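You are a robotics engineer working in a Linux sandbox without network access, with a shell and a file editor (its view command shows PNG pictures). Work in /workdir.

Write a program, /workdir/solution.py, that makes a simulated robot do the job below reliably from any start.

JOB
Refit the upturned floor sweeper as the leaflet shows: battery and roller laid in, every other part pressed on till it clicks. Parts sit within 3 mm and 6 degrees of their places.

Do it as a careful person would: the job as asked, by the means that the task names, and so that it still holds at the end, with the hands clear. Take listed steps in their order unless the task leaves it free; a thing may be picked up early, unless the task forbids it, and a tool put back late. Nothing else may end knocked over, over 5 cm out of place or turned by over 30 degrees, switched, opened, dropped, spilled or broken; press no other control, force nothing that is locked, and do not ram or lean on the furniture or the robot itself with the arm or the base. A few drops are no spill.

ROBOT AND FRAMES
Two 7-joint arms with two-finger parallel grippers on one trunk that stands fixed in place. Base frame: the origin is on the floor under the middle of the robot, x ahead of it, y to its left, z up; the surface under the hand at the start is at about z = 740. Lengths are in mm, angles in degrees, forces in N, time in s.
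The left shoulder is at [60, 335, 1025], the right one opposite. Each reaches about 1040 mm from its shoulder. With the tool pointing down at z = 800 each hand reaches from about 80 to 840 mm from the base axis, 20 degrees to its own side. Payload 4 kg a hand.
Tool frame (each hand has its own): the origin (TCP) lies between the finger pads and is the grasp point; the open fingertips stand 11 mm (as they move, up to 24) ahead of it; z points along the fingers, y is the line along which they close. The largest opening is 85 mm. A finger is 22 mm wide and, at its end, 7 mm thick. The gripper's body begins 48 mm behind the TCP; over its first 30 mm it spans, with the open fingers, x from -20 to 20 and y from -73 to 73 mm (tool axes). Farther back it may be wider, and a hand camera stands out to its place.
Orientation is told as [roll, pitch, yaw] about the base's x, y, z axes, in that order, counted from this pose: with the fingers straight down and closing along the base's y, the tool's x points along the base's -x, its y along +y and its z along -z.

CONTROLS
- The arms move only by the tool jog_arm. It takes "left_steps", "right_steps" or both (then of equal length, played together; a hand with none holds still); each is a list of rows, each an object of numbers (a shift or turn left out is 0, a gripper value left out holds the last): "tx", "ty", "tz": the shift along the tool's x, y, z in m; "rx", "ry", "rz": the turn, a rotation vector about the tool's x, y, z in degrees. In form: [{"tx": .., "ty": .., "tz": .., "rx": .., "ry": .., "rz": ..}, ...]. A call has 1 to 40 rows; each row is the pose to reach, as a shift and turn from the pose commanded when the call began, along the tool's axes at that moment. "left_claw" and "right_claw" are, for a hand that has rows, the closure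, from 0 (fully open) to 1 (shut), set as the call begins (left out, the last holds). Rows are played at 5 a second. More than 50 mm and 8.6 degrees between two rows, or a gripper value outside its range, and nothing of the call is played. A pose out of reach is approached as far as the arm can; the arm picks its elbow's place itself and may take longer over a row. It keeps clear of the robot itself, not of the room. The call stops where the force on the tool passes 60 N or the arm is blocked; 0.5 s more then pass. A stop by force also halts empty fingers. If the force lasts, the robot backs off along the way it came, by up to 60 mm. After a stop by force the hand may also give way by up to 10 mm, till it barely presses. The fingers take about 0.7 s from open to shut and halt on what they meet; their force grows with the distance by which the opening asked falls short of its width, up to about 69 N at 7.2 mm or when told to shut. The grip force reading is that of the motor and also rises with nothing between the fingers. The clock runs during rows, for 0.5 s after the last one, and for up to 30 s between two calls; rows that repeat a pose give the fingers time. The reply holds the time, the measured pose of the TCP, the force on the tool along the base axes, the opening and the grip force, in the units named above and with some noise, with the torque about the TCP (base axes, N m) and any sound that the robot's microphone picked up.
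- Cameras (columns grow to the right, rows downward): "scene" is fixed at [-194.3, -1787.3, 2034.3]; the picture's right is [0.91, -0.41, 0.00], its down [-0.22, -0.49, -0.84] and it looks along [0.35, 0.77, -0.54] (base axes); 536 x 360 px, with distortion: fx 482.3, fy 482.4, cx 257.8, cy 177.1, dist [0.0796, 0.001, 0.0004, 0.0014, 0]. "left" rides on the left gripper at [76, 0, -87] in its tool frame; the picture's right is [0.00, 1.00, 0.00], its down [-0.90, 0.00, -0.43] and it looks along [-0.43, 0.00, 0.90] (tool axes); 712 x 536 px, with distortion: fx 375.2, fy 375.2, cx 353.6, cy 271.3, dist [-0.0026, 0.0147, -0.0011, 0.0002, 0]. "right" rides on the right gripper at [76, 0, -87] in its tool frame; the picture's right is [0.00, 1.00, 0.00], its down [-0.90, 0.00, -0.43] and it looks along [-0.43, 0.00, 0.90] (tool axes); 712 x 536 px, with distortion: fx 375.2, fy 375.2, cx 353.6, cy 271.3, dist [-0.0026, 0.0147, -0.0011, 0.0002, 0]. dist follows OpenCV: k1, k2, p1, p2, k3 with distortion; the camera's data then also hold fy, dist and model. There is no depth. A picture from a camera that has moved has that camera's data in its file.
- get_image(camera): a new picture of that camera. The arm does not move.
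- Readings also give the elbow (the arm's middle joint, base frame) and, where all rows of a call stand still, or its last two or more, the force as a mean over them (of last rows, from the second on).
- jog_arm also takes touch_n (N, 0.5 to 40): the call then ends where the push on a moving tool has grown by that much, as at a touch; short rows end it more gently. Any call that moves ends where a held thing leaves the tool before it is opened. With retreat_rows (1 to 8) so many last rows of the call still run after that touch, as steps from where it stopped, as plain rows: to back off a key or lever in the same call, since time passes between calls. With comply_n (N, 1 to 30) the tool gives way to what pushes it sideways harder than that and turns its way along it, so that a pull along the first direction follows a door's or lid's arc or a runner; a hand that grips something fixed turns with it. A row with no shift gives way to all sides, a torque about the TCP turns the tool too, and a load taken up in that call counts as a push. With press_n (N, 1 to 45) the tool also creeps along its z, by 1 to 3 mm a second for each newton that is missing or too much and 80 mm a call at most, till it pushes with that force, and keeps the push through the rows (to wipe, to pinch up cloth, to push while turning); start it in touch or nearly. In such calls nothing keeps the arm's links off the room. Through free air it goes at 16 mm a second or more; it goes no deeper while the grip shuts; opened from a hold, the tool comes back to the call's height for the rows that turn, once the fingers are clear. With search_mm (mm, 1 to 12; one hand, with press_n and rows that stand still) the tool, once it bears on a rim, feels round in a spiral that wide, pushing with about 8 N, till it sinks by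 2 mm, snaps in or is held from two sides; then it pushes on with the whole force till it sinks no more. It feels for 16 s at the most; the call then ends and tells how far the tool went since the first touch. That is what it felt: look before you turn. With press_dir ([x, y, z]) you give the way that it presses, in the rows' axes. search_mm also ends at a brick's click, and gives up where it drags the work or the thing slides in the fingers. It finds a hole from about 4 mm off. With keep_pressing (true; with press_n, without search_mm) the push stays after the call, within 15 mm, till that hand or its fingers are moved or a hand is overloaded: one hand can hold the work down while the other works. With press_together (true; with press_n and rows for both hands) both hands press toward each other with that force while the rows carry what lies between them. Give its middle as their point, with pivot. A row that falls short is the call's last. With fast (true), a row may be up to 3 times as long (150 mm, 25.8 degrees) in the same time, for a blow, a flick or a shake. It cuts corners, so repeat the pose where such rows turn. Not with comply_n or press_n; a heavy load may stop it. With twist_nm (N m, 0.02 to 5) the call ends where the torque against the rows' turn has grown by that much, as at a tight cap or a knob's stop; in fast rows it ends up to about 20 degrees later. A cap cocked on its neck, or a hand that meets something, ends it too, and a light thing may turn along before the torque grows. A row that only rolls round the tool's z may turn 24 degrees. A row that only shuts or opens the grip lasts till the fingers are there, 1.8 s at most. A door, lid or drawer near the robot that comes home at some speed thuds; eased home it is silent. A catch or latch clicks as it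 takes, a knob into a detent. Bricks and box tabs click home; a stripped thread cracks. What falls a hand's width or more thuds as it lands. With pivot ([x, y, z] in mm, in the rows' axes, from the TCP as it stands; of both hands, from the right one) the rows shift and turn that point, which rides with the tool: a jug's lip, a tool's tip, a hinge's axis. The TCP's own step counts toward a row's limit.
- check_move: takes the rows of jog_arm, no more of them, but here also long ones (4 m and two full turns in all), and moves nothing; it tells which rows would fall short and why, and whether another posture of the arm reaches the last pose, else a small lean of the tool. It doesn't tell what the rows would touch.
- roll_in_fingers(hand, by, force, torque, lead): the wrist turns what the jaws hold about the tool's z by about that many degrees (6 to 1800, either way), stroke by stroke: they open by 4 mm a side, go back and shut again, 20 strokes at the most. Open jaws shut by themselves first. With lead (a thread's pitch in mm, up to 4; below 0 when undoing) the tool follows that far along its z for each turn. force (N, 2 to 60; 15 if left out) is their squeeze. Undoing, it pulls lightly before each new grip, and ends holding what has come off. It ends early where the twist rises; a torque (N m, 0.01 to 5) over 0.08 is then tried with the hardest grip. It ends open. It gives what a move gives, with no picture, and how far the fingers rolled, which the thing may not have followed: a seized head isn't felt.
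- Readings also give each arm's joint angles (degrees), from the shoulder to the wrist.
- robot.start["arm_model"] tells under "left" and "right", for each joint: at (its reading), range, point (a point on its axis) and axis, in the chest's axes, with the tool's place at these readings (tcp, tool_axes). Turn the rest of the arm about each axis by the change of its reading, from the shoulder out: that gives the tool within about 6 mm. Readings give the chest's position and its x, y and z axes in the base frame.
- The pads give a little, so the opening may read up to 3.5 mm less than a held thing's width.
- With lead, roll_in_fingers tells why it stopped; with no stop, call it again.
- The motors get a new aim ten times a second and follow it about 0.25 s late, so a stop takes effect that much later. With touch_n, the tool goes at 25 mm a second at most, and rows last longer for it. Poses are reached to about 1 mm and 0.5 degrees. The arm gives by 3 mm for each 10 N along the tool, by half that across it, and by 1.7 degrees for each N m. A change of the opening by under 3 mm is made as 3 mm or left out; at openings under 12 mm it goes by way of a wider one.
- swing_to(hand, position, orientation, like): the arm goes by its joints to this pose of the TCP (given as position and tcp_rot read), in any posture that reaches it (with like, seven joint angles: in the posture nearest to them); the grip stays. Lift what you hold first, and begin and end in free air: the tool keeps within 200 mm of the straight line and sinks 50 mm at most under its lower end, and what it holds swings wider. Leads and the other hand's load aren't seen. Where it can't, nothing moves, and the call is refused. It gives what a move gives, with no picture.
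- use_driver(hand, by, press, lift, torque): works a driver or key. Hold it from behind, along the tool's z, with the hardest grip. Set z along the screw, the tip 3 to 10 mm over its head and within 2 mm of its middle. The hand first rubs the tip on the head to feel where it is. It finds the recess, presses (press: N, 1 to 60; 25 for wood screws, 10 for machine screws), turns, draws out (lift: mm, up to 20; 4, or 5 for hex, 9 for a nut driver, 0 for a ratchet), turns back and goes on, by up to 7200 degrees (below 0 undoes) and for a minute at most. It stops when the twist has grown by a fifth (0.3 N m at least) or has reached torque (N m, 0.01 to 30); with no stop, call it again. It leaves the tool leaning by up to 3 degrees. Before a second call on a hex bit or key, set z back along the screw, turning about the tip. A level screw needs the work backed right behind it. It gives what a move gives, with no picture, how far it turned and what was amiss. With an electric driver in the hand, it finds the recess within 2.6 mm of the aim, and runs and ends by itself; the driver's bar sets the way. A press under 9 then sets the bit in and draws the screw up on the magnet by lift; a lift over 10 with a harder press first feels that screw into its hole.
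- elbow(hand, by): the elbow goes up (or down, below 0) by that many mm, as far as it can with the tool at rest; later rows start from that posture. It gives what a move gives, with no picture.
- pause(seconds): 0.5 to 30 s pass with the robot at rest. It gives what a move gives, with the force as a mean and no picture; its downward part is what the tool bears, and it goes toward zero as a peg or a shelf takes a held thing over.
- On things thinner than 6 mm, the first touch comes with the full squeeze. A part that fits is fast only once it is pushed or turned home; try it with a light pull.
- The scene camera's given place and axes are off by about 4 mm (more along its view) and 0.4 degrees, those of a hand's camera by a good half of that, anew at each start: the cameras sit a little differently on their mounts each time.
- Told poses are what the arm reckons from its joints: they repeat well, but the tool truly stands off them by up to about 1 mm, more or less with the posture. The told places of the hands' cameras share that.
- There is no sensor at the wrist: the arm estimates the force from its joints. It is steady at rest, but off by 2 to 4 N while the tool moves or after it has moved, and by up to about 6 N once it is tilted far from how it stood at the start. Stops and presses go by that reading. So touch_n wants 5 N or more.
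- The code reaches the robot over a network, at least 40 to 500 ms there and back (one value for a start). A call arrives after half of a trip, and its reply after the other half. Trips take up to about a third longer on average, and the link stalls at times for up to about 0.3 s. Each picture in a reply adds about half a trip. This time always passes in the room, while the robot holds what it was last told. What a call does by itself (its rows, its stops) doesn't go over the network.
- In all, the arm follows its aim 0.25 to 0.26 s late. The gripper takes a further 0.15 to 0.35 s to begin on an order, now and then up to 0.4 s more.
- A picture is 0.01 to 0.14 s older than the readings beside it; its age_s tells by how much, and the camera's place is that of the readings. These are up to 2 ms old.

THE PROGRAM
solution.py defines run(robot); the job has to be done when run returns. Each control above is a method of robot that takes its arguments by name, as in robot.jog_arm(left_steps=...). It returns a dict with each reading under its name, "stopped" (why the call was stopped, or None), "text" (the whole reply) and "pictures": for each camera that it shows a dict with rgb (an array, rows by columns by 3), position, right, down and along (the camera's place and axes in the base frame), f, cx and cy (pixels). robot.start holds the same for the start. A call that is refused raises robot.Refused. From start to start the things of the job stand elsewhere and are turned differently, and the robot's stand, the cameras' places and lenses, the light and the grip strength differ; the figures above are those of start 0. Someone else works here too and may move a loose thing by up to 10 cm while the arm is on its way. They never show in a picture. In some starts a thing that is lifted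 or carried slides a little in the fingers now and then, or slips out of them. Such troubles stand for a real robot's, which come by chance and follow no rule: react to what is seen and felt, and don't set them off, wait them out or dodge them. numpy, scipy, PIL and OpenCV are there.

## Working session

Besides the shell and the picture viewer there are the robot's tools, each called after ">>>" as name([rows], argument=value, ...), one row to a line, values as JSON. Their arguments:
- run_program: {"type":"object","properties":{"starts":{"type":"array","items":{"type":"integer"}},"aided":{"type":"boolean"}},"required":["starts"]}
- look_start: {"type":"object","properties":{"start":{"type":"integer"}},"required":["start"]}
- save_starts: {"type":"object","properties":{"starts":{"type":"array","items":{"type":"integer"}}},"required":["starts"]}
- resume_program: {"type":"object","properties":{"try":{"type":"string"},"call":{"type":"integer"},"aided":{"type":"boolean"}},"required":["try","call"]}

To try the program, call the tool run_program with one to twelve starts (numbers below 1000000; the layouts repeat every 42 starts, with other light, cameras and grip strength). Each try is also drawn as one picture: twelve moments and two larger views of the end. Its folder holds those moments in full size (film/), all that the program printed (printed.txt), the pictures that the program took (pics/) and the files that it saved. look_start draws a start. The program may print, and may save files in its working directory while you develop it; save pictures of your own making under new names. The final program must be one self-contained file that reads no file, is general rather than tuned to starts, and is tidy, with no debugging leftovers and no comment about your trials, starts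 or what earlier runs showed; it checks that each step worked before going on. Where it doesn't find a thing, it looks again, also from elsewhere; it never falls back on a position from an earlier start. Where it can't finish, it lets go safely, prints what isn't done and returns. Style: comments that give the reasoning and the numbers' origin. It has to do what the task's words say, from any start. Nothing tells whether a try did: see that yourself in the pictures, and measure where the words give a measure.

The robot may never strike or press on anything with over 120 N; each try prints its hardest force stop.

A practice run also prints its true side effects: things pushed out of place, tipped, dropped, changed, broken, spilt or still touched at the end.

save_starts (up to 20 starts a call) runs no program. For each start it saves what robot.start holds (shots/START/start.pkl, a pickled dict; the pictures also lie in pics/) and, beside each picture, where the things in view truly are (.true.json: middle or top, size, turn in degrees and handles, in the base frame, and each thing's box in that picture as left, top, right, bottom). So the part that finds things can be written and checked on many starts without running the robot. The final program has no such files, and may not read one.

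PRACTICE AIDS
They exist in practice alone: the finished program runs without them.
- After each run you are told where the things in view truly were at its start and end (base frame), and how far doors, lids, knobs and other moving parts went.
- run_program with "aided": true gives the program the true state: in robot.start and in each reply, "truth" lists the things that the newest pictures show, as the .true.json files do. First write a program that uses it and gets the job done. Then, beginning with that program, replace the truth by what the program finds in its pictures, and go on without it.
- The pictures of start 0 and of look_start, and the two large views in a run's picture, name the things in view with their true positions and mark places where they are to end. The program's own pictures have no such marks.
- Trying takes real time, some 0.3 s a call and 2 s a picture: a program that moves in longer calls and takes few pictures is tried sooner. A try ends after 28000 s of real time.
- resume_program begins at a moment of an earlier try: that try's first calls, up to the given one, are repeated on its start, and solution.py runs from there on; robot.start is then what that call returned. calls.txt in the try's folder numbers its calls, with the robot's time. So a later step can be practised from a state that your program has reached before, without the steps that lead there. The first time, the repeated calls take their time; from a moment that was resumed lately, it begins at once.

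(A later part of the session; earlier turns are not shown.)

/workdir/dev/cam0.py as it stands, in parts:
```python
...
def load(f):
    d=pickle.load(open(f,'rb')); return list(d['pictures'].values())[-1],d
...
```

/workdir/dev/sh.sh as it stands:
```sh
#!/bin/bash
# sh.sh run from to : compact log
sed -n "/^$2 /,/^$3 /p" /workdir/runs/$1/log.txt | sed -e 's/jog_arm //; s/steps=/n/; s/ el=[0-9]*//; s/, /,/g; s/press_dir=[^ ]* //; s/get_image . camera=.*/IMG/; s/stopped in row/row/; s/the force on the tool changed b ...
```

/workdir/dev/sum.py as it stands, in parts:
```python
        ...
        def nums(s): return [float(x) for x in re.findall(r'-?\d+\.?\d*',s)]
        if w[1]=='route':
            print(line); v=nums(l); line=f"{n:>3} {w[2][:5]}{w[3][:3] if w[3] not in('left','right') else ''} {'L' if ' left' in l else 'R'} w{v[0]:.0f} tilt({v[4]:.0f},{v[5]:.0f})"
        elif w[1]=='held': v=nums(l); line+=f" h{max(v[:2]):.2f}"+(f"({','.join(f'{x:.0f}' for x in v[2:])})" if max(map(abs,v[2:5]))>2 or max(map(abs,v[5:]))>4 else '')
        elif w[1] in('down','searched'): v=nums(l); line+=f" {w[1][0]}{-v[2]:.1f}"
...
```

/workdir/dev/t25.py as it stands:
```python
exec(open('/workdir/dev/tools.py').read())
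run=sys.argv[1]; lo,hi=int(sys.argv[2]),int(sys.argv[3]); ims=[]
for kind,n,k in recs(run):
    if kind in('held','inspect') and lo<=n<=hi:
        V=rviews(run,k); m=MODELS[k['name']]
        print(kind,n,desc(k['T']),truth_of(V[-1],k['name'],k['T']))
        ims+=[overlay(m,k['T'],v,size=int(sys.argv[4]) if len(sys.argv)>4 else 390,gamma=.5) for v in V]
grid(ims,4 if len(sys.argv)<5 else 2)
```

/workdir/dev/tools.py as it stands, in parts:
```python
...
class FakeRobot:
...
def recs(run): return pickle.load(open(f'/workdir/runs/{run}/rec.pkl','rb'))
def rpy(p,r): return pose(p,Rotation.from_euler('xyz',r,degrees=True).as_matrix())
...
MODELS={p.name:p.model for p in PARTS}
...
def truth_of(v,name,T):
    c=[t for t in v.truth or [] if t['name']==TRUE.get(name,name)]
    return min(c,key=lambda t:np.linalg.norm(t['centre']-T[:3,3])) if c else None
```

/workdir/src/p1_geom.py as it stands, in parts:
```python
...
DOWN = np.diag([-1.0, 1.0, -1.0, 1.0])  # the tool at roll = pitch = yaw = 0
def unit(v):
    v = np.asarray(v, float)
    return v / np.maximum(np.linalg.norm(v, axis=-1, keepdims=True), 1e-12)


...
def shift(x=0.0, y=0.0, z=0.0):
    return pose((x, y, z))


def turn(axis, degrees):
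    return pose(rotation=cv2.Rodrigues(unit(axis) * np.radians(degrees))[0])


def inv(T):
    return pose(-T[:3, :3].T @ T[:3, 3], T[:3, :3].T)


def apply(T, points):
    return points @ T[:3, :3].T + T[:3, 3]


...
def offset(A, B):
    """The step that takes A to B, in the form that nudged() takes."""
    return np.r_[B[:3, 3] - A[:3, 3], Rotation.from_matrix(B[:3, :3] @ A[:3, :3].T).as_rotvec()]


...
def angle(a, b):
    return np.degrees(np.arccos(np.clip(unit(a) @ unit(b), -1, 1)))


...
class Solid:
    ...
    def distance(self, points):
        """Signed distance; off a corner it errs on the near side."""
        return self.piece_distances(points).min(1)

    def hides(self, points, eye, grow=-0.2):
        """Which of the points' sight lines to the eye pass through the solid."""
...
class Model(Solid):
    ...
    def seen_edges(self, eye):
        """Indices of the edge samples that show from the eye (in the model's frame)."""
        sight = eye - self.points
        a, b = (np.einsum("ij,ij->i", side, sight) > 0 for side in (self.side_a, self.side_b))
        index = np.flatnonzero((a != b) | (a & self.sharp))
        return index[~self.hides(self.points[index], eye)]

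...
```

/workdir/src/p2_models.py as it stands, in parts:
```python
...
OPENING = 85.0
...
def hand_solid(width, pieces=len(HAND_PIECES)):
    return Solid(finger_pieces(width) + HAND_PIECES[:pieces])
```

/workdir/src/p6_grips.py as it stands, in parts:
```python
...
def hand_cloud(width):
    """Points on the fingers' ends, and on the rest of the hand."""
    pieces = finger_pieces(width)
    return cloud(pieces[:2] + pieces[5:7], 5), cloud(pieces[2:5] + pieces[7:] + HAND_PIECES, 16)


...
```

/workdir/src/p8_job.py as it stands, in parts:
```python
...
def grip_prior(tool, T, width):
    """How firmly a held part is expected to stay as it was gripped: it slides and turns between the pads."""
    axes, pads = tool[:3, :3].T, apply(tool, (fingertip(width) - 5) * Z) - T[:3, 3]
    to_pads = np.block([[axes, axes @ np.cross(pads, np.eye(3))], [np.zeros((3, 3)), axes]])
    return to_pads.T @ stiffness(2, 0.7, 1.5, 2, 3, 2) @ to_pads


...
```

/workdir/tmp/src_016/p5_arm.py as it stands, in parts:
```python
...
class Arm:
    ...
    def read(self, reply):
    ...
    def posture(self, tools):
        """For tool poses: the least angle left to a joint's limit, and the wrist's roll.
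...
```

```bash
cd /workdir; free -m; cat /sys/fs/cgroup/memory.max /sys/fs/cgroup/memory.peak 2>/dev/null; cat /sys/fs/cgroup/memory.events 2>/dev/null; nproc; df -h /workdir /tmp | cat; du -sh runs; ls runs | grep 018; for s in 49 51 64; do tail -3 runs/018_start$s/log.txt | cut -c1-200; cat runs/018_start$s/printed.txt; done; ls runs/018_start46 runs/018_start48; dmesg 2>/dev/null | tail -5
```

```text
               total        used        free      shared  buff/cache   available
Mem:            3984         360        3175          13         672        3624
Swap:              0           0           0
2
Filesystem      Size  Used Avail Use% Mounted on
/dev/vda        252G  4.1G   78G   5% /
/dev/vda        252G  4.1G   78G   5% /
2.5G	runs
018_start46
018_start48
018_start49
018_start50
018_start51
018_start55
018_start56
018_start59
018_start64
018_start69
018_start71
018_start72
24 get_image r camera=right
25 jog_arm r steps=16 t=53.2 p=[539.4, -329.9, 1040.2] r=[-0.1, 0.4, 180.0] F=[-0.4, 0.2, 0.2] w=85.1 j=[77, 4, 79, -3]
26 get_image r camera=right
24 get_image r camera=right
25 jog_arm r steps=16 t=57.1 p=[540.2, -330.2, 1040.0] r=[-0.1, 0.0, -180.0] F=[-1.1, 0.9, 1.0] w=85.1 j=[77, 0, 79, 0]
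26 get_image r camera=right
24 get_image r camera=right
25 jog_arm r steps=16 t=58.0 p=[540.2, -329.9, 1040.4] r=[0.0, -0.2, -179.9] F=[3.1, 0.1, -0.9] w=85.2 j=[77, -5, 80, 4]
26 get_image r camera=right
runs/018_start46:
log.txt
pics
printed.txt
solution.py
start.pkl
v11.pkl
v13.pkl
v16.pkl
v18.pkl
v20.pkl
v22.pkl
v24.pkl
v26.pkl
v3.pkl
v5.pkl
v7.pkl
v9.pkl

runs/018_start48:
log.txt
pics
printed.txt
solution.py
start.pkl
v11.pkl
v13.pkl
v16.pkl
v18.pkl
v20.pkl
v22.pkl
v24.pkl
v26.pkl
v3.pkl
v5.pkl
v7.pkl
v9.pkl
```

```bash
cd /workdir; OMP_NUM_THREADS=1 python -m cProfile -s tottime dev/t30.py 018_start49 | head -45 | cut -c1-150; dev/sh.sh 018_start56 250 270
```

```text
imports peak 79 now 79 0.3s
models peak 94 now 90 0.6s
calibrated peak 650 now 336 11.0s
reviewed peak 667 now 318 46.4s
[[610.3, -33.7, 810.0], [634.6, 270.7, 740.0], [625.9, -318.1, 740.0], [949.9, 60.5, 740.0], [730.6, 219.3, 757.4], [725.0, -271.1, 755.9], [616.6, 36
battery2732 peak 667 now 348 47.0s
battery cover824 peak 667 now 348 47.3s
roller7470 peak 667 now 318 48.3s
roller guard2104 peak 667 now 348 48.7s
drive unit906 peak 667 now 348 50.4s
drive unit906 peak 667 now 348 51.7s
ball castor1264 peak 667 now 318 52.0s
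side brush206 peak 667 now 341 52.2s
side brush206 peak 667 now 341 52.3s
         12336471 function calls (12317441 primitive calls) in 48.447 seconds

   Ordered by: internal time

   ncalls  tottime  percall  cumtime  percall filename:lineno(function)
   322533    4.712    0.000    4.712    0.000 {method 'reduce' of 'numpy.ufunc' objects}
      657    3.382    0.005    3.382    0.005 p4_search.py:137(poses)
    28052    3.328    0.000    5.352    0.000 p1_geom.py:114(hides)
     2856    2.390    0.001    2.390    0.001 {warpAffine}
    65238    2.364    0.000    2.364    0.000 {method 'reduceat' of 'numpy.ufunc' objects}
      168    2.004    0.012   13.372    0.080 p4_search.py:51(plan_view)
    22197    1.785    0.000    1.785    0.000 {remap}
       12    1.782    0.149   18.531    1.544 p4_search.py:84(__init__)
      686    1.570    0.002    1.576    0.002 _shape_base_impl.py:676(dstack)
    73110    1.520    0.000    1.554    0.000 _methods.py:98(_clip)
      511    1.096    0.002    6.248    0.012 p4_search.py:142(scores)
       47    1.063    0.023    1.063    0.023 {dilate}
     2517    0.978    0.000    0.978    0.000 {method 'copy' of 'numpy.ndarray' objects}
    25386    0.924    0.000    1.320    0.000 p3_vision.py:89(project)
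        7    0.799    0.114    1.697    0.242 p6_grips.py:65(grips)
     1042    0.747    0.001    0.747    0.001 {method 'take' of 'numpy.ndarray' objects}
     6494    0.725    0.000    2.802    0.000 p4_search.py:40(under)
      364    0.708    0.002    0.708    0.002 {GaussianBlur}
    81548    0.662    0.000    0.897    0.000 _index_tricks_impl.py:344(__getitem__)
     5460    0.637    0.000    4.491    0.001 p3_vision.py:126(match)
    16380    0.594    0.000    1.222    0.000 p3_vision.py:140(<genexpr>)
     2044    0.592    0.000    1.773    0.001 p4_search.py:106(<genexpr>)
       73    0.591    0.008    9.224    0.126 p4_search.py:151(guesses)
     6489    0.569    0.000    1.074    0.000 p3_vision.py:24(<genexpr>)
    27472    0.552    0.000    2.264    0.000 p1_geom.py:40(offset)
    97417    0.446    0.000    0.446    0.000 p1_geom.py:31(apply)
250 r n23 p=[378.4,-478.8,1081.3] r=[0.3,-0.3,-90.3] F=[1.6,0.4,-0.4] w=85.1 j=[95,-1,80,117]
251 l n22 p=[475.6,328.4,839.8] r=[-0.2,-30.3,-168.2] F=[0.6,-1.0,-1.2] w=85.1 j=[79,-25,88,12]
252 IMG
# refit drive unit 0.74 <[444.4,353.9,779.0] [141.8,-89.6,-40.2]> [0.5,0.3]
253 l n5 claw=0.05 p=[474.5,328.1,819.5] r=[-0.4,-29.7,-168.2] F=[-0.3,0.5,-1.2] w=81.2 j=[80,-26,85,13]
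254 l n8 touch_n=10 p=[458.4,325.7,793.8] r=[-0.2,-30.3,-168.3] F=[1.3,0.1,-1.1] w=81.2 j=[84,-27,80,14]
255 l n1 claw=1.00 p=[458.8,325.8,794.0] r=[-0.4,-30.4,-168.3] F=[1.8,-0.2,-0.9] w=60.5 j=[84,-27,81,14]
256 l n24 p=[661.0,623.2,800.4] r=[0.1,60.1,150.3] F=[-1.2,-2.3,-1.8] w=60.5 j=[80,-77,58,138]
257 l n6 touch_n=8 p=[661.7,623.0,791.0] r=[0.0,60.2,150.1] F=[-1.9,-3.1,3.7] w=60.5 j=[79,-77,57,138]
# down [-0.7,-0.6,-3.4]
258 l n1 claw=0.18 p=[661.8,623.1,791.1] r=[0.0,60.1,150.2] F=[-0.9,-2.8,-0.1] w=69.7 j=[79,-77,57,138]
259 l n3 p=[634.8,638.5,805.6] r=[0.0,60.1,150.2] F=[-0.6,-2.3,-1.9] w=69.7 j=[81,-75,60,138]
260 l n5 claw=0.00 p=[634.5,637.8,825.2] r=[0.0,60.1,150.2] F=[-0.8,-1.0,-1.4] w=85.1 j=[82,-74,60,137]
# state drive unit [442.8,7.4,90.0,63.0] False
# route drive unit left 20.00 <[657.1,585.0,793.8] [0.4,60.0,-119.6]> <[600.8,208.2,775.0] [0.0,0.0,-92.9]>
261 l n40 p=[641.7,559.1,826.6] r=[0.7,59.9,-119.2] F=[2.6,-4.4,2.0] w=85.1 j=[108,-52,-4,-25]
262 IMG
# refit drive unit 0.69 <[689.1,642.7,782.5] [-90.3,-0.3,150.1]> [1.0,0.5]
263 l n5 claw=0.53 p=[643.7,562.7,808.6] r=[-0.3,60.5,-120.5] F=[1.4,-3.8,0.6] w=40.0 j=[107,-53,-6,-25]
264 l n8 touch_n=10 p=[657.4,585.3,793.4] r=[-0.6,60.0,-120.3] F=[2.6,-4.0,0.1] w=40.0 j=[103,-52,-6,-25]
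265 l n1 claw=1.00 p=[657.4,585.2,793.6] r=[-0.5,60.0,-120.2] F=[2.6,-4.1,0.4] w=18.0 j=[103,-52,-6,-25]
# UNTANGLE [31.2,74.0,56.4,103.0,-52.1,-6.1,-25.3]
266 l n9 p=[564.6,547.6,1099.7] r=[-0.5,59.8,-120.2] F=[2.6,-4.7,-0.7] w=18.0 j=[110,-36,25,-14]
```

```bash
cd /workdir; python - <<'EOF'
s=open('dev/sum.py').read()
s=s.replace("""            v=nums(l)
            if max(map(abs,v[:3]))<15: line+=f" S({','.join(f'{x:.1f}' if i<3 else f'{x:.0f}' for i,x in enumerate(v))})\"""","""            v=nums(l)
            if max(map(abs,v[:2]))<15: line+=f" S({','.join(f'{x:.1f}' if i!=2 else f'{x:.0f}' for i,x in enumerate(v))})\"""")
open('dev/sum.py','w').write(s)
EOF
python dev/sum.py 018_start5[69] | cut -c1-250;  python dev/sum.py 018_start71 | cut -c1-250
```

```text
== 018_start56 53, in call
    r = getattr(self._r, name)(**k); self._n += 1
           ~~~~~~~~~~~~^^
Refused: it found no way there; nothing moved
 f(2 None 0.77 ) f(1 None 0.62 ) f(1 roller guard 0.82 ) f(1 roller 0.79 ) f(2 side brush 0.79 ) f(1 battery 0.77 ) f(2 drive unit 0.73 ) f(1 battery cover 0.79 ) f(1 ball castor 0.79 )
 28 batte L w30 tilt(-1,-1) h0.74 d-0.2 S(0.5,-0.3,0,0.4)
 47 battecov R w11 tilt(2,15) h0.73 d3.2 S(0.3,3.2,2,0.3) [snap45] S(0.3,0.0,0,0.2)
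 75 rolle L w33 tilt(31,12) d2.5
 85 rolle L w33 tilt(30,0) h0.59 h0.59 d4.3 h0.60 d5.7 s0.8 sw0.46 f(sweeper 0.69 ) !117:the sweeper has been moved f(1 roller 0.71 ) S(1.3,8.8,6,0.9)
124 rolle L w33 tilt(4,5) h0.59(0,-0,-3,0,-1,0) h0.56 h0.59 h0.61 d6.1 h0.60 d6.7 s4.7 h0.58 h0.59 d5.7 s5.1 !162:the roller did not go in REACH !164:the left arm did not get through: None REACH !165:the left arm did not get through: None d4.9 f(1 ro
177 rolle L w33 tilt(30,0) d4.1
187 rolle L w33 tilt(-1,30) d4.0
197 rolle L w33 tilt(30,-0) h0.64 h0.65 d-0.2 S(0.7,1.6,1,0.3)
218 rollegua R w57 tilt(-12,-7) h0.80 d2.1 S(0.2,1.8,0,0.1) [snap45] S(0.3,0.0,0,0.1)
249 driveuni L w61 tilt(-1,-30) d3.4
260 driveuni L w20 tilt(0,60) !265: [31.2, 74.0, 56.4, 103.0, -52.1, -6.1, -25.3]
== 018_start59 

 26 batte L w30 tilt(0,-0) STOP( the held thing left the tool; the commanded ) !33:the battery slipped out of the fingers f(1 battery 0.87 )
 43 batte L w72 tilt(-0,-14) d2.5
 55 batte L w30 tilt(0,-45) h0.70 d0.2 S(0.4,-0.8,1,0.3)
 75 battecov R w11 tilt(-5,1) STOP( the held thing left the tool; the commanded ) !83:the battery cover slipped out of the fingers f(1 battery cover 0.72 )
 93 battecov R w11 tilt(-2,1) h0.68 h0.68 d2.3 S(0.4,1.9,1,0.1) [snap45] S(0.6,0.0,0,0.1)
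124 rolle L w33 tilt(-2,0) h0.66 d1.6 S(0.7,0.5,0,0.4)
144 rollegua R w57 tilt(-0,-0) h0.80 d1.7 S(0.3,1.8,0,0.1) [snap45] S(0.6,-0.0,0,0.2)
171 driveuni L w61 tilt(-1,-30) d2.6
182 driveuni L w20 tilt(0,-60) STOP( the held thing left the tool; the commanded ) !188:the drive unit slipped out of the fingers f(1 drive unit 0.72 )
198 driveuni L w20 tilt(-1,15) h0.72 d1.4 S(0.9,1.6,1,0.0) [snap45] S(0.9,0.0,0,0.1)
228 driveuni R w61 tilt(1,-30) d3.7
239 driveuni R w20 tilt(-0,-60) !239: [46.7, 69.0, 60.8, 131.1, -15.1, -17.0, -66.8] STOP( the held thing left the tool; the commanded ) !248:the drive unit slipped out of the fingers f(1 drive unit 0.69 )
258 driveuni R w20 tilt(-0,-0) STOP( the held thing left the tool; the commanded ) !264:the drive unit slipped out of the fingers f(1 drive unit 0.67 )
273 driveuni R w20 tilt(-1,-0) h0.65 d1.2 S(0.4,0.9,1,0.1) [snap45] S(1.0,0.0,0,0.0)
303 ballcas L w34 tilt(3,-34) h0.65 d1.5 S(0.1,1.4,2,0.0) [snap45] S(0.7,-0.0,0,0.0)
334 sidebru L w25 tilt(0,-0) h0.66 d0.9 S(0.3,1.2,1,0.0) [snap45] S(0.1,0.0,0,0.0)
363 sidebru R w25 tilt(-0,-0) h0.59 d1.1 S(0.3,1.1,0,0.6) [snap45] S(0.2,-0.0,0,0.6)
== 018_start71 
 f(2 None 0.80 ) f(1 None 0.77 ) f(1 roller guard 0.87 ) f(1 roller 0.70 ) f(2 side brush 0.80 ) f(1 battery 0.77 ) f(2 drive unit 0.75 ) f(1 battery cover 0.73 ) f(1 ball castor 0.76 )
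 52 batte L w30 tilt(0,-0) h0.78 d-0.0 S(0.6,-0.2,0,0.1)
 74 battecov R w11 tilt(-1,0) h0.73 d1.6 S(0.4,1.8,1,0.1) [snap45] S(0.3,0.0,0,0.0)
105 rolle L w33 tilt(33,0) d5.6
117 rolle L w33 tilt(31,14) h0.68 h0.65 d-0.4 S(0.6,0.0,1,0.2)
138 rollegua R w57 tilt(-0,-15) h0.79 d1.7 S(0.4,1.7,0,0.1) [snap45] S(0.4,0.0,0,0.0)
168 driveuni L w61 tilt(-0,-30) d2.7
179 driveuni L w20 tilt(1,-60) h0.67 h0.67 d1.2 S(1.1,0.9,1,0.0) [snap45] S(0.9,0.0,0,0.1)
213 driveuni R w61 tilt(-0,-30) d3.5
224 driveuni R w20 tilt(-0,61) h0.69(-0,-1,-2,1,-1,-0) d1.2 S(0.7,1.1,0,0.1) [snap45] S(1.2,-0.0,0,0.0)
255 ballcas L w34 tilt(-0,-4) h0.75 h0.72 d1.7 S(0.5,1.0,4,0.0) [snap45] S(0.5,-0.0,0,0.0)
285 sidebru L w25 tilt(1,0) h0.60 d1.4 S(0.2,1.1,0,0.0) [snap45] S(0.2,-0.0,0,0.1)
311 sidebru R w25 tilt(0,-0) h0.58 d1.4 S(0.5,1.0,0,0.8) [snap45] S(0.4,-0.0,0,0.6)
```

```bash
cd /workdir; dev/sh.sh 018_start59 234 243 190; cat > dev/t31.py <<'EOF'
exec(open('/workdir/dev/tools.py').read())
st=pickle.load(open(f'/workdir/runs/018_start56/start.pkl','rb')); r=FakeRobot(); r.start=st
L,R=[Arm(r,s) for s in('left','right')]
def js(self,tools,outs):
        reach = tools[:, :3, 3] - self.hand * tools[:, :3, 2] - self.shoulder
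        span, line = np.linalg.norm(reach, axis=1, keepdims=True), unit(reach)
        foot = (self.upper ** 2 - self.fore ** 2 + span ** 2) / (2 * span)
        height = np.sqrt((self.upper ** 2 - foot ** 2).clip(1e-6))
        up = unit(Z - line[:, 2:] * line)
        out = np.radians(outs)[:, None, None]
        elbow = foot * line + height * (np.cos(out) * up + np.sin(out) * self.sign * np.cross(up, line))
        fore = unit(reach - elbow)
        hinge = unit(np.cross(elbow, fore))
        wrist = np.stack([np.cross(hinge, fore), hinge, fore], 2) @ (tools[:, :3, :3] * (-1, -1, 1))
        j4, j6 = np.degrees(np.arccos(np.clip([(unit(elbow) * fore).sum(2), wrist[..., 2, 2]], -1, 1)))
        j5 = self.sign * np.degrees(np.arctan2(wrist[..., 1, 2], wrist[..., 0, 2]))
        j7 = self.sign * np.degrees(np.arctan2(wrist[..., 2, 1], -wrist[..., 2, 0]))
        return np.stack([j4,j5,j6,j7],-1)[:,0].round()
if __name__=='__main__':
  for a,p,q in ((R,[626.1,-516.8,826.3],[0.1,59.9,120.4]),(L,[641.7,559.1,826.6],[0.7,59.9,-119.2]),(L,[820.7,368.5,827.5],[0.6,59.8,-119.8])):
    T=(rpy(p,q)@DOWN)[None]; print(js(a,T,[-10,5,20,35,50,65,80]).tolist(),a.posture(T))
EOF
python dev/t31.py; grep -h "route drive" runs/01[68]*/log.txt | sed 's/# route drive unit//' | grep " 20.00" | cut -c1-70 | head -40
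```

```text
234 r n1 claw=1.00 p=[478.7,-338.6,793.3] r=[-0.3,-30.2,137.2] F=[-0.3,-0.9,-0.1] w=60.5 j=[86,-23,73,-16]
235 r n21 p=[530.9,-554.8,802.0] r=[0.3,60.0,120.0] F=[2.4,-0.7,-1.1] w=60.5 j=[128,-14,-20,-68]
236 r n6 touch_n=8 p=[530.6,-555.5,791.2] r=[-0.5,60.0,119.2] F=[2.7,-0.4,0.6] w=60.5 j=[127,-15,-21,-69] STOP row 6 (right hand): TOUCH
# down [0.9,1.7,-3.7]
237 r n1 claw=0.18 p=[530.6,-555.5,791.2] r=[-0.5,60.0,119.2] F=[2.7,-0.6,0.5] w=69.7 j=[127,-15,-21,-69]
238 r n3 p=[515.8,-529.0,809.1] r=[-0.5,60.0,119.2] F=[3.6,-1.8,-2.2] w=69.7 j=[130,-16,-18,-68]
239 r n5 claw=0.00 p=[515.7,-529.1,828.1] r=[-0.5,60.0,119.2] F=[3.4,-1.3,-2.1] w=85.3 j=[131,-15,-17,-67]
# state drive unit [360.5,7.7,90.2,31.4] False
# route drive unit right 20.00 <[507.3,-586.0,793.8] [-0.0,-60.2,29.6]> <[568.9,-192.9,775.0] [0.0,0.0,-91.8]>
# UNTANGLE [46.7,69.0,60.8,131.1,-15.1,-17.0,-66.8]
240 r n7 p=[515.8,-528.7,1100.6] r=[-0.6,59.9,119.1] F=[4.0,-1.2,-0.7] w=85.3 j=[118,3,19,-49]
241 swing_to r hand=right position=[380.0,-480.0,1080.0] orientation=[0.0,0.0,-90.0] like=[-25.2,32.5,-62.9,86.1,29.2,79.1,140.5] p=[379.8,-479.5,1079.5] r=[0.0,0.2,-90.2] F=[0.8,-1.4,-0.6] 
242 r n30 p=[448.7,-562.2,909.2] r=[-41.0,-7.6,110.9] F=[1.9,-1.2,0.3] w=85.3 j=[114,-52,47,24]
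243 r n18 p=[480.9,-601.2,826.3] r=[-0.1,-60.3,29.7] F=[2.5,-1.7,1.0] w=85.3 j=[106,-71,59,-24]
[[109.0, 100.0, 45.0, -162.0], [109.0, 104.0, 59.0, -158.0], [109.0, 108.0, 72.0, -154.0], [109.0, 113.0, 85.0, -149.0], [109.0, 119.0, 97.0, -143.0], [109.0, 127.0, 108.0, -135.0], [109.0, 137.0, 119.0, -125.0]] (array([16.91]), array([-45.86]))
[[107.0, 104.0, 43.0, -161.0], [107.0, 108.0, 56.0, -156.0], [107.0, 112.0, 69.0, -151.0], [107.0, 117.0, 81.0, -146.0], [107.0, 123.0, 93.0, -139.0], [107.0, 131.0, 104.0, -131.0], [107.0, 141.0, 113.0, -120.0]] (array([13.16]), array([-39.49]))
[[55.0, 61.0, 58.0, -115.0], [55.0, 75.0, 66.0, -119.0], [55.0, 88.0, 74.0, -120.0], [55.0, 101.0, 81.0, -119.0], [55.0, 114.0, 89.0, -117.0], [55.0, 126.0, 96.0, -113.0], [55.0, 140.0, 102.0, -107.0]] (array([36.56]), array([-31.46]))
 left 20.00 <[861.5, 344.4, 796.3] [0.0, 59.9, -120.0]> <[640.4, 42.2,
 right 20.00 <[641.8, -542.7, 794.2] [-0.2, 59.9, 120.2]> <[656.8, -18
 left 20.00 <[417.0, 287.7, 823.1] [0.2, 0.0, 89.0]> <[496.8, 131.8, 7
 right 20.00 <[752.2, -453.0, 793.8] [-0.2, -60.1, 30.4]> <[538.2, -89
 right 20.00 <[426.6, -180.7, 823.0] [0.3, 0.4, -91.6]> <[538.1, -55.7
 left 20.00 <[749.5, 509.8, 794.2] [-0.6, 60.3, 149.3]> <[532.2, 169.4
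 left 20.00 <[625.9, 477.3, 794.2] [0.0, -60.3, -30.0]> <[590.3, 99.0,
 right 20.00 <[486.2, -267.9, 822.9] [-0.1, 0.2, -93.1]> <[576.6, -126
 left 20.00 <[836.6, 394.6, 794.9] [0.6, 59.8, -119.7]> <[576.0, 90.4,
 left 20.00 <[841.0, 392.5, 794.4] [-0.2, 60.4, -120.4]> <[576.0, 90.4
 right 20.00 <[773.4, -497.1, 798.9] [-1.4, -60.3, 31.4]> <[567.8, -13
 left 20.00 <[824.1, 395.5, 794.6] [0.4, -60.0, -30.1]> <[613.3, 121.5
 right 20.00 <[818.4, -449.3, 793.6] [0.2, -59.9, 30.1]> <[614.5, -104
 left 20.00 <[657.1, 585.0, 793.8] [0.4, 60.0, -119.6]> <[600.8, 208.2
 left 20.00 <[799.4, 392.7, 792.9] [0.0, -60.1, -30.1]> <[575.9, 33.3,
 left 20.00 <[766.9, 297.9, 805.8] [-0.6, 14.8, 113.1]> <[575.9, 33.3,
 right 20.00 <[507.3, -586.0, 793.8] [-0.0, -60.2, 29.6]> <[568.9, -19
 right 20.00 <[550.3, -561.0, 804.2] [-0.1, -0.2, -151.2]> <[568.9, -1
 right 20.00 <[550.2, -541.2, 805.0] [-1.3, -0.4, -154.3]> <[568.9, -1
 left 20.00 <[618.8, 479.6, 793.7] [0.8, -59.5, -30.1]> <[656.4, 83.6,
 right 20.00 <[875.7, -383.7, 793.0] [-0.0, 60.7, 119.6]> <[672.8, -14
```

```bash
cd /workdir; dev/sh.sh 018_start56 75 118 200 | grep -v "^# miss\| n2 "; OMP_NUM_THREADS=1 python dev/t25.py 018_start56 85 136 400 | cut -c1-200
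```

```text
75 IMG
# sweeper 0.81 <[591.9,101.8,809.9] [-0.2,-0.1,-88.2]> [0.1,0.2]
# refit battery cover 0.77 <[651.9,103.9,809.7] [-0.2,-0.0,-88.1]> [0.3,0.2]
# state battery cover [0.3,0.0,0.0,0.2] True
# state roller [496.9,-45.6,60.4,82.9] False
# route roller left 33.40 <[469.6,599.0,776.1] [31.2,12.5,-163.5]> <[836.0,546.0,756.7] [-150.0,0.0,-120.0]>
76 l n25 p=[458.1,613.9,820.1] r=[31.2,12.4,-163.4] F=[-1.2,-0.8,-0.4] w=85.1 j=[92,-48,66,74]
77 IMG
# refit roller 0.72 <[508.2,592.1,755.3] [-117.8,-0.1,-171.4]> [2.0,1.8]
78 l n5 claw=0.51 p=[461.6,613.3,798.9] r=[33.2,12.5,-163.4] F=[0.0,-1.6,-0.8] w=41.2 j=[91,-49,66,76]
79 l n7 touch_n=10 p=[470.6,598.4,774.7] r=[33.2,12.4,-163.4] F=[-0.5,-0.4,-0.3] w=41.2 j=[92,-51,63,77]
80 l n1 claw=1.00 p=[470.4,598.4,774.8] r=[33.1,12.9,-163.5] F=[-0.3,-0.9,-0.1] w=33.1 j=[93,-51,62,78]
81 l n17 p=[817.9,515.0,788.4] r=[-0.2,15.0,-119.9] F=[0.7,-2.0,-1.3] w=33.1 j=[14,-37,80,-46]
82 l n6 touch_n=8 p=[818.2,515.2,777.8] r=[-0.1,15.0,-119.9] F=[1.8,-0.8,1.6] w=33.1 j=[15,-37,79,-46]
# down [-0.1,-0.5,-2.5]
83 l n1 claw=0.50 p=[818.3,515.3,774.7] r=[-0.2,15.0,-119.9] F=[0.5,-1.7,-0.4] w=41.9 j=[15,-37,78,-46]
84 l n3 p=[813.7,506.8,809.2] r=[-0.1,15.0,-119.9] F=[1.3,-0.3,-0.3] w=41.9 j=[18,-36,80,-45]
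85 l n5 claw=0.00 p=[814.1,507.2,828.9] r=[-0.1,15.0,-119.9] F=[0.4,-1.7,0.5] w=85.1 j=[15,-36,83,-46]
# state roller [514.6,-46.8,29.9,31.6] False
# route roller left 33.40 <[826.0,552.3,775.5] [29.9,0.0,-119.9]> <[577.9,101.4,813.0] [0.0,0.0,-88.2]>
86 l n15 p=[810.4,561.0,820.8] r=[29.9,-0.1,-119.5] F=[-0.5,-2.0,-1.2] w=85.1 j=[41,-56,65,-13]
87 IMG
# refit roller 0.69 <[835.6,547.5,756.2] [-149.6,0.5,-119.0]> [1.6,1.1]
88 l n5 claw=0.37 p=[812.5,560.7,802.5] r=[30.1,0.4,-119.4] F=[-0.6,-2.1,-0.8] w=53.3 j=[42,-58,63,-11]
89 l n7 touch_n=10 p=[824.8,552.3,776.3] r=[30.5,0.5,-118.7] F=[-1.8,-1.9,-1.0] w=53.3 j=[40,-59,61,-12]
90 l n1 claw=1.00 p=[824.8,552.4,776.7] r=[30.6,0.5,-118.7] F=[-1.8,-1.6,0.0] w=33.1 j=[40,-59,61,-12]
91 l n21 p=[578.2,101.7,860.6] r=[-0.1,0.0,-88.7] F=[0.5,-1.0,-2.1] w=33.1 j=[77,-40,70,-87]
92 r n27 p=[594.4,-50.1,1007.6] r=[-3.2,-24.1,106.9] F=[1.7,-0.7,1.1] w=85.1 j=[62,-42,84,-74]
93 r n3 p=[601.4,-35.9,1004.3] r=[0.2,-25.2,100.2] F=[0.9,-1.5,-0.9] w=85.1 j=[59,-44,85,-82]
94 IMG
95 IMG
# sweeper 0.79 <[592.2,101.6,809.6] [0.0,0.1,-88.2]> [0.6,0.1]
# sweeper 0.83 <[591.9,102.2,809.6] [0.0,0.0,-88.2]> [0.8,0.1]
# held 0.56 0.59 [0.6,0.1,-0.0,2.5,-0.3,0.2]
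# error [0.5,-1.2,-6.7,0.5,-2.8,0.7]
96 l n3 p=[577.4,100.3,854.3] r=[2.7,0.5,-87.9] F=[0.3,-0.6,-2.0] w=33.1 j=[80,-40,65,-88]
97 IMG
98 IMG
# sweeper 0.75 <[592.2,101.3,809.7] [0.0,0.1,-88.2]> [0.4,0.1]
# sweeper 0.84 <[591.9,102.1,809.6] [0.0,0.0,-88.2]> [0.9,0.0]
# held 0.59 0.59 [0.1,0.0,-0.5,0.9,0.3,0.1]
# error [-0.0,0.1,-1.2,-0.2,-0.9,-0.0]
101 l n7 touch_n=8 p=[576.7,99.7,839.9] r=[3.8,-0.8,-88.2] F=[0.6,-1.3,-1.0] w=33.1 j=[83,-42,61,-86] STOP row 7 (left hand): TOUCH
# down [-0.2,0.8,-4.3]
102 l n3 p=[576.6,99.4,852.7] r=[3.8,-0.8,-88.1] F=[0.7,-0.9,-3.1] w=33.1 j=[82,-41,62,-86]
103 l n1 p=[576.4,99.7,852.1] r=[3.8,-0.7,-88.1] F=[0.6,-0.9,-3.2] w=33.1 j=[82,-41,62,-86]
104 IMG
105 IMG
# sweeper 0.77 <[592.3,101.6,809.7] [0.0,0.1,-88.2]> [0.4,0.1]
# sweeper 0.84 <[591.9,102.1,809.6] [0.0,0.0,-88.2]> [0.8,0.0]
# held 0.59 0.60 [0.1,0.0,-0.2,0.6,0.1,0.0]
# error [0.3,1.1,0.9,0.9,-0.3,0.2]
108 l n7 touch_n=8 p=[577.2,99.8,841.0] r=[4.3,0.3,-88.0] F=[0.4,-0.3,0.1] w=33.1 j=[83,-41,61,-87] STOP row 7 (left hand): TOUCH
# down [-0.7,0.4,-5.7]
109 l n8 press_n=10 search_mm=4 p=[577.4,95.9,835.6] r=[5.8,-3.8,-88.7] F=[8.0,-1.9,5.7] w=33.1 j=[87,-43,56,-83] {'the left tool went since the first touch': [-0.1,-3.8,-5.1]} | the left tool went si
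110 l n5 press_n=4 p=[576.7,96.1,836.0] r=[6.1,-4.1,-89.1] F=[7.7,-1.4,4.0] w=33.1 j=[88,-44,55,-82]
# searched [-1.0,5.9,-0.8]
111 l n1 claw=0.50 p=[576.4,96.0,835.9] r=[6.1,-4.1,-89.3] F=[0.5,-1.1,-0.9] w=41.9 j=[88,-43,55,-82]
112 l n3 p=[568.4,98.1,867.1] r=[6.2,-4.1,-88.8] F=[1.3,0.0,-1.7] w=41.9 j=[88,-41,57,-84]
113 l n5 claw=0.00 p=[568.6,98.6,886.4] r=[6.1,-4.1,-88.3] F=[-0.8,-1.7,-2.8] w=85.1 j=[86,-40,60,-86]
114 IMG
115 IMG
# sweeper 0.46 <[591.0,98.7,809.8] [-0.2,-1.1,-90.3]> [3.2,2.4]
# found sweeper 0.69 <[591.0,95.1,810.0] [0.0,0.0,-90.2]>
116 r n28 p=[387.9,-464.8,1075.1] r=[-0.2,1.4,-95.8] F=[0.6,-0.6,-0.4] w=85.1 j=[94,-3,80,110]
117 r n3 p=[380.8,-480.0,1080.8] r=[0.1,-0.1,-90.4] F=[1.6,-0.7,0.1] w=85.1 j=[94,-2,80,117]
# TROUBLE the sweeper has been moved
118 l n24 p=[555.2,77.9,944.9] r=[-0.8,1.6,109.8] F=[0.0,-0.9,-1.2] w=85.1 j=[74,-7,68,49]
held 95 [577.77 102.32 837.04] rpy [177.24  -0.37 -88.83] {'name': 'brush roller', 'centre': [578.0, 103.0, 837.0], 'size': [158.0, 33.0, 33.0], 'yaw': -89.0, 'tilt': 179, 'foot_top_z': [819.0, 855.0]
held 98 [578.19 100.75 831.61] rpy [179.17   0.36 -88.16] {'name': 'brush roller', 'centre': [579.0, 101.0, 831.0], 'size': [158.0, 33.0, 33.0], 'yaw': -88.0, 'tilt': 178, 'foot_top_z': [814.0, 849.0]
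held 105 [578.02  99.97 829.53] rpy [179.64  -0.78 -88.39] {'name': 'brush roller', 'centre': [578.0, 100.0, 829.0], 'size': [158.0, 33.0, 33.0], 'yaw': -88.0, 'tilt': 176, 'foot_top_z': [809.0, 849.0
held 131 [578.21  94.69 813.81] rpy [176.97  -3.29 -89.52] {'name': 'brush roller', 'centre': [579.0, 95.0, 811.0], 'size': [158.0, 33.0, 33.0], 'yaw': -89.0, 'tilt': 173, 'foot_top_z': [787.0, 836.0]
held 133 [577.32  95.52 830.5 ] rpy [-177.02    0.39  -90.12] {'name': 'brush roller', 'centre': [578.0, 96.0, 827.0], 'size': [158.0, 33.0, 33.0], 'yaw': -90.0, 'tilt': 173, 'foot_top_z': [805.0, 849
held 135 [576.72  95.43 829.34] rpy [-177.54   -3.16  -89.9 ] {'name': 'brush roller', 'centre': [578.0, 96.0, 827.0], 'size': [158.0, 33.0, 33.0], 'yaw': -90.0, 'tilt': 175, 'foot_top_z': [805.0, 850
```

View /workdir/tmp/a.png

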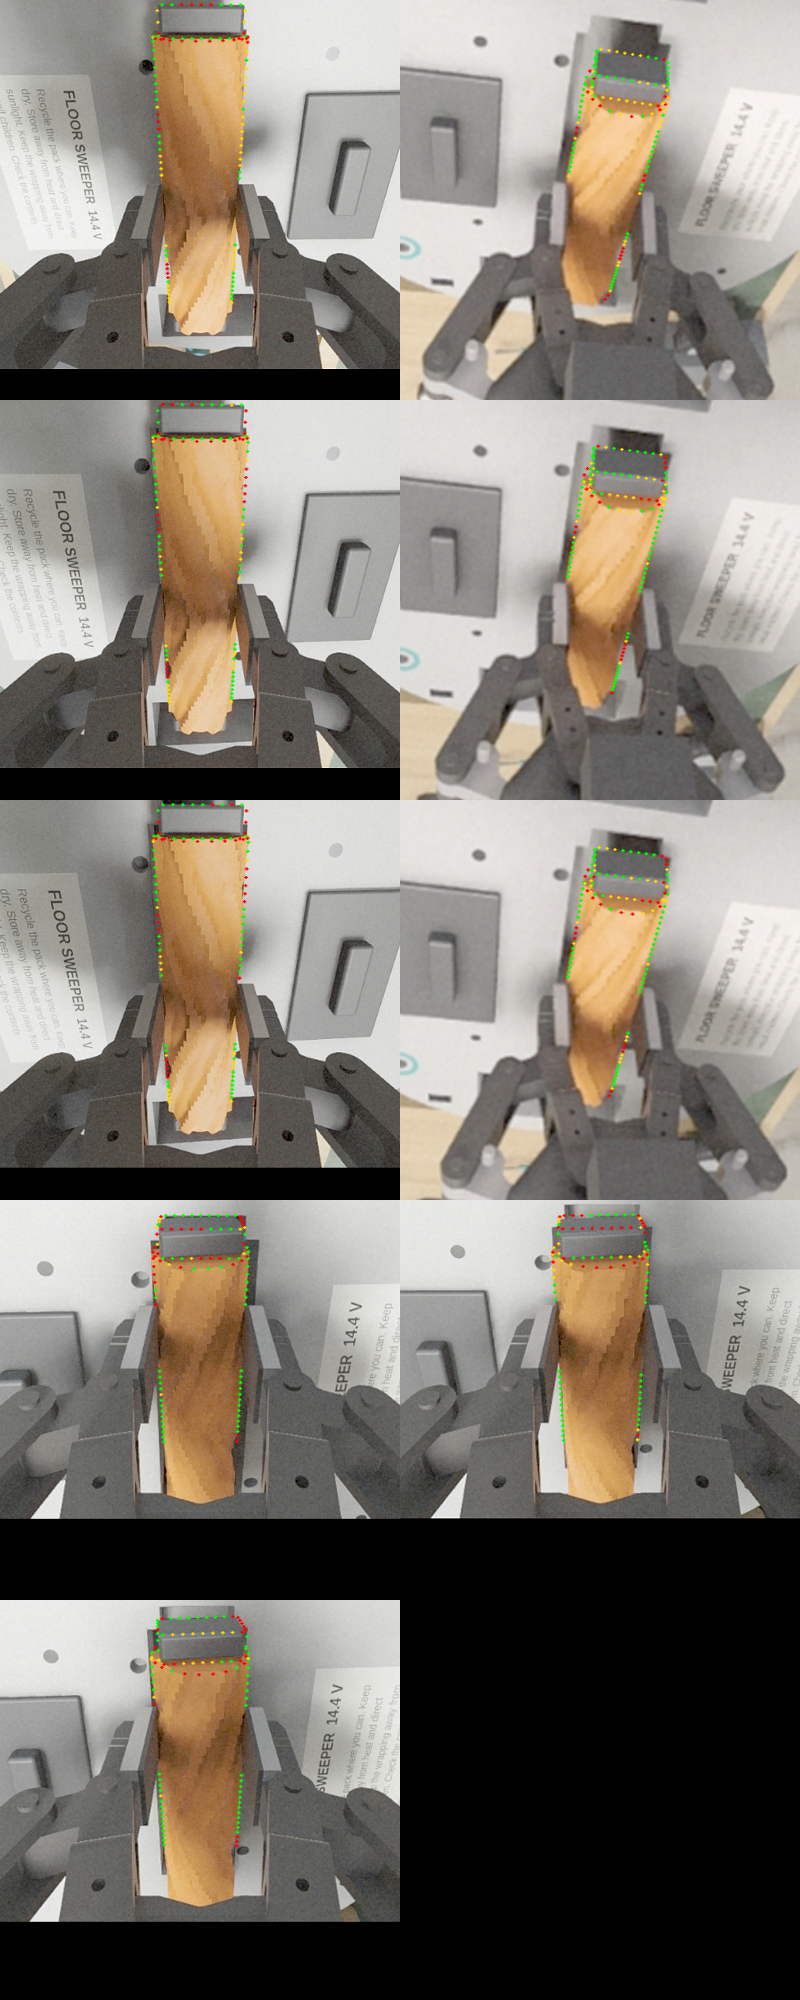

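```bash
cd /workdir; cat > dev/t32.py <<'EOF'
exec(open('/workdir/dev/tools.py').read())
import collections
out=collections.defaultdict(list)
for run in sorted(glob.glob('/workdir/runs/01[68]*/rec.pkl')):
  run=run.split('/')[-2]; last=-99
  for kind,n,k in recs(run):
    if kind=='held':
        first=n-last>15; last=n
        if not first: continue
        tr=pickle.load(open(f'/workdir/runs/{run}/v{k["views"][0]["n"]}.pkl','rb'))[2]
        class v: truth=tr
        t=truth_of(v,k['name'],k['T'])
        if t is None: continue
        tool=k['views'][0]['tool']
        f=lambda a:min(a,180-a)
        d=offset(inv(tool)@k['expected'],inv(tool)@k['T'])[3:]*57.3
        out[k['name']].append(f"{f(angle(k['expected'][:3,2],Z)):.1f}/{f(angle(k['T'][:3,2],Z)):.1f}/{f(t['tilt'])}({d[0]:.1f},{d[1]:.1f},{d[2]:.1f})")
for a,b in out.items(): print(a,' '.join(b))
EOF
python dev/t32.py
```

```text
battery 0.4/1.0/1(0.2,0.6,0.4) 0.4/0.1/0(-0.3,-0.3,0.1) 0.1/0.3/0(-0.3,-0.1,-0.4) 0.1/0.6/1(-0.5,-0.3,0.0) 0.3/0.3/0(-0.1,0.1,0.1) 0.1/0.3/1(-0.2,0.1,0.1) 0.2/0.1/0(-0.0,-0.1,0.1) 0.2/1.4/1(-0.1,1.2,-0.2) 0.2/0.7/0(-0.4,-0.2,-0.2)
battery cover 0.2/0.9/2(0.8,0.2,-0.1) 0.3/1.9/1(-1.6,0.1,0.3) 0.4/2.8/1(-1.6,1.7,0.0) 0.4/0.6/1(-0.2,-0.1,0.2) 0.4/0.4/1(0.6,-0.1,0.0) 0.2/2.2/2(-1.9,-0.2,-0.5) 0.4/1.5/1(-1.0,1.6,-0.1) 0.2/3.4/2(-2.9,-1.7,-0.0) 0.6/0.3/1(0.3,-0.1,0.1)
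roller 0.1/1.8/1(-1.7,-0.8,-0.1) 0.1/2.6/1(-2.5,1.0,0.1) 0.7/3.8/3(-3.0,-1.5,0.0) 0.1/0.7/2(-0.2,0.5,-0.2) 0.0/2.2/3(2.1,-0.7,0.4) 0.2/0.9/1(0.7,-0.2,-0.3) 0.2/2.8/1(2.5,-0.3,0.2) 5.9/4.5/7(0.5,-1.4,0.3) 0.4/1.2/1(-0.9,-0.3,0.2) 0.1/1.8/0(-1.4,-1.1,0.4) 0.3/2.5/2(-2.0,-0.7,-0.7)
roller guard 0.3/0.3/0(-0.5,-0.3,0.3) 0.9/0.7/0(-0.0,-0.4,0.1) 0.1/0.6/1(0.4,-0.3,-0.1) 0.5/0.6/0(0.1,0.1,0.1) 0.8/0.2/0(-0.7,-0.2,0.2) 0.2/0.2/1(-0.4,-0.0,0.1) 0.3/0.4/0(0.6,-0.2,0.0) 0.5/0.1/0(-0.4,-0.1,0.2) 0.1/0.3/0(-0.3,0.1,0.1)
drive unit 0.1/1.1/1(0.0,-1.0,-0.4) 0.3/1.2/1(-1.2,-0.7,-0.0) 0.3/0.7/1(-0.4,0.3,0.0) 0.2/0.8/1(0.7,-0.6,-0.2) 0.7/1.0/1(0.9,0.2,-0.1) 0.3/0.5/0(0.3,-0.5,-0.3) 0.2/1.7/1(-1.3,-1.2,-0.4) 0.4/0.8/1(0.5,-0.0,0.1) 0.0/0.3/1(-0.2,0.1,0.2) 0.2/4.6/5(-0.5,4.5,-0.2) 0.1/1.0/0(-1.0,-0.6,-0.2) 0.1/1.4/1(-0.9,-0.8,-0.7) 0.3/1.1/1(-0.8,0.2,-0.2) 0.1/1.3/1(-1.1,0.4,-0.1) 0.2/1.9/1(-0.6,-2.0,-0.1) 0.5/0.9/1(1.0,-0.8,-0.1)
ball castor 0.3/1.4/3(-1.0,0.3,-0.9) 0.2/1.5/4(-1.5,-0.3,0.5) 0.1/3.6/6(2.6,-2.6,0.3) 0.5/4.7/7(2.7,-3.0,0.9) 0.2/3.3/2(-0.9,3.3,-0.6) 0.7/7.9/8(-0.5,-7.1,0.1) 0.4/0.9/3(0.3,1.2,0.2) 0.3/0.7/3(0.2,0.6,0.3)
side brush 0.2/2.6/1(0.2,2.4,0.0) 0.2/3.0/1(1.1,2.9,-0.7) 0.5/2.2/0(1.6,0.8,0.5) 0.7/0.8/1(-0.4,0.6,0.5) 0.1/0.3/1(0.1,0.3,0.1) 0.3/0.6/0(-0.1,0.3,-0.4) 0.3/0.4/0(0.0,0.6,0.4) 0.2/1.1/0(0.6,0.9,-0.9) 0.3/1.3/0(0.5,0.9,-0.2) 0.3/0.1/1(-0.3,0.1,0.2) 0.3/5.4/5(4.3,3.5,-0.8) 0.3/0.2/1(-0.0,-0.5,-0.1) 0.4/0.4/1(-0.2,-0.5,0.2) 0.1/0.7/1(0.3,0.6,1.0) 0.2/0.2/0(0.2,0.3,-0.1) 0.4/1.0/0(-1.2,0.1,0.2)
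```

```bash
cd /workdir; cat > dev/t33.py <<'EOF'
exec(open('/workdir/dev/tools.py').read())
def info(model,T,eye,hand,tool):
    index=model.seen_edges(apply(inv(T),eye)); p=apply(T,model.points[index]); keep=~hand.hides(apply(inv(tool),p),apply(inv(tool),eye),1.5)
    p=p[keep]; st=model.steps[index][keep]@T[:3,:3].T; s=p-eye; d=np.linalg.norm(s,axis=1,keepdims=True)
    c=np.cross(s/d,st); n=unit(c); L=np.minimum(np.linalg.norm(c,axis=1,keepdims=True)*375/d,8)
    J=np.c_[n,np.cross(p-T[:3,3],n)]*375/d
    return J.T@(J*L*.4/25/.16)
def sigma(model,T,H):
    C=np.linalg.inv(H); low=model.corners[model.corners[:,2]<model.corners[:,2].min()+9]@T[:3,:3].T
    return max(np.sqrt(np.trace(G@C@G.T)) for G in (np.c_[np.eye(3),np.cross(r,np.eye(3))][:2] for r in low[::3])), np.degrees(np.sqrt(np.trace(C[3:5,3:5])))
for run in sys.argv[1:]:
  st=pickle.load(open(f'/workdir/runs/{run}/start.pkl','rb')); r=FakeRobot(); r.start=st
  arms=[Arm(r,s) for s in('left','right')]; last=-99
  for kind,n,k in recs(run):
    if kind=='held' and len(k['views'])==2:
        first=n-last>15; last=n
        if not first: continue
        side=pickle.load(open(f'/workdir/runs/{run}/v{k["views"][0]["n"]}.pkl','rb'))[0]
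        arm,helper=arms[::1 if side=='left' else -1]; tool=k['views'][0]['tool']; T=k['T']; model=MODELS[k['name']]; hand=hand_solid(round(k['width']))
        H0=grip_prior(tool,T,k['width'])+info(model,T,k['views'][0]['told'][:3,3],hand,tool)
        used=sigma(model,T,H0+info(model,T,k['views'][1]['told'][:3,3],hand,tool))
        middle=apply(T,model.middle)
        tools = np.array([shift(*middle) @ turn(Z, bearing) @ turn(Y, slant) @ DOWN @ turn(Z, yaw) @ shift(55, 0, -210)
                          for slant in (25, 40, 55) for bearing in range(0, 360, 20) for yaw in range(0, 360, 45)])
        margin, roll = helper.posture(tools)
        wrists = tools[:, :3, 3] - helper.hand * tools[:, :3, 2] - apply(tool, -arm.hand * Z)
        index = np.flatnonzero((margin > 15) & (helper.sign * wrists[:, 1] > 180))
        index=[i for i in index if hand.distance(apply(inv(tool) @ tools[i], np.vstack(hand_cloud(OPENING)))).min() > 50]
        eyes=[(tools[i]@helper.camera.mount)[:3,3] for i in index]
        eyes=[e for e in eyes if 30<angle(e-middle,Z)<62]
        S=[sigma(model,T,H0+info(model,T,e,hand,tool)) for e in eyes]; b=int(np.argmin([s[0] for s in S]))
        side=lambda e: abs(unit(e-middle)@tool[:3,1])
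        print(f"{k['name'][:12]:12} own {sigma(model,T,H0)[0]:.2f} used {used[0]:.2f},{used[1]:.2f} y={side(k['views'][1]['told'][:3,3]):.2f} best {S[b][0]:.2f},{S[b][1]:.2f} y={side(eyes[b]):.2f} n={len(eyes)} ymax={max(map(side,eyes)):.2f}")
EOF
OMP_NUM_THREADS=1 python dev/t33.py 018_start56 018_start59 018_start71
```

```text
battery      own 3.25 used 1.38,1.20 y=0.28 best 0.91,1.47 y=0.51 n=23 ymax=0.85
battery cove own 2.81 used 1.60,1.21 y=0.00 best 1.20,1.20 y=0.56 n=20 ymax=0.71
roller       own 3.50 used 1.22,1.61 y=0.11 best 0.94,1.45 y=0.58 n=28 ymax=0.81
roller       own 3.53 used 1.14,1.32 y=0.79 best 1.01,1.33 y=0.63 n=2 ymax=0.79
roller guard own 3.81 used 1.34,0.50 y=0.07 best 1.16,0.46 y=0.68 n=1 ymax=0.68
battery      own 3.41 used 1.06,1.14 y=0.80 best 0.98,1.34 y=0.51 n=23 ymax=0.85
battery cove own 2.83 used 1.12,0.96 y=0.81 best 1.12,0.96 y=0.81 n=2 ymax=0.81
roller       own 3.62 used 1.47,1.22 y=0.13 best 1.12,1.34 y=0.63 n=1 ymax=0.63
roller guard own 3.78 used 1.13,0.42 y=0.82 best 1.13,0.42 y=0.81 n=1 ymax=0.81
drive unit   own 3.87 used 1.26,1.12 y=0.74 best 0.88,0.96 y=0.63 n=25 ymax=0.85
drive unit   own 3.90 used 1.28,0.87 y=0.27 best 0.90,0.97 y=0.63 n=25 ymax=0.85
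ball castor  own 2.56 used 1.31,2.52 y=0.80 best 1.31,2.52 y=0.80 n=23 ymax=0.85
side brush   own 2.46 used 1.57,1.53 y=0.02 best 1.20,1.77 y=0.65 n=19 ymax=0.65
side brush   own 2.39 used 1.35,1.15 y=0.29 best 0.83,0.96 y=0.85 n=24 ymax=0.85
battery      own 3.25 used 1.05,1.21 y=0.63 best 0.90,1.43 y=0.51 n=27 ymax=0.85
battery cove own 2.81 used 1.43,1.57 y=0.09 best 1.14,0.91 y=0.78 n=27 ymax=0.78
roller       own 3.74 used 1.52,1.67 y=0.72 best 1.01,1.78 y=0.29 n=20 ymax=0.82
roller guard own 3.79 used 0.90,0.74 y=0.08 best 0.69,0.89 y=0.00 n=34 ymax=0.78
drive unit   own 4.04 used 1.29,0.97 y=0.85 best 0.96,0.94 y=0.73 n=16 ymax=0.85
drive unit   own 3.91 used 1.02,0.83 y=0.79 best 0.89,0.93 y=0.56 n=18 ymax=0.85
ball castor  own 2.54 used 1.39,2.33 y=0.56 best 1.33,2.54 y=0.75 n=30 ymax=0.86
side brush   own 2.40 used 0.86,0.92 y=0.84 best 0.86,0.94 y=0.83 n=8 ymax=0.85
side brush   own 2.40 used 0.84,0.95 y=0.85 best 0.84,0.95 y=0.85 n=6 ymax=0.85
```

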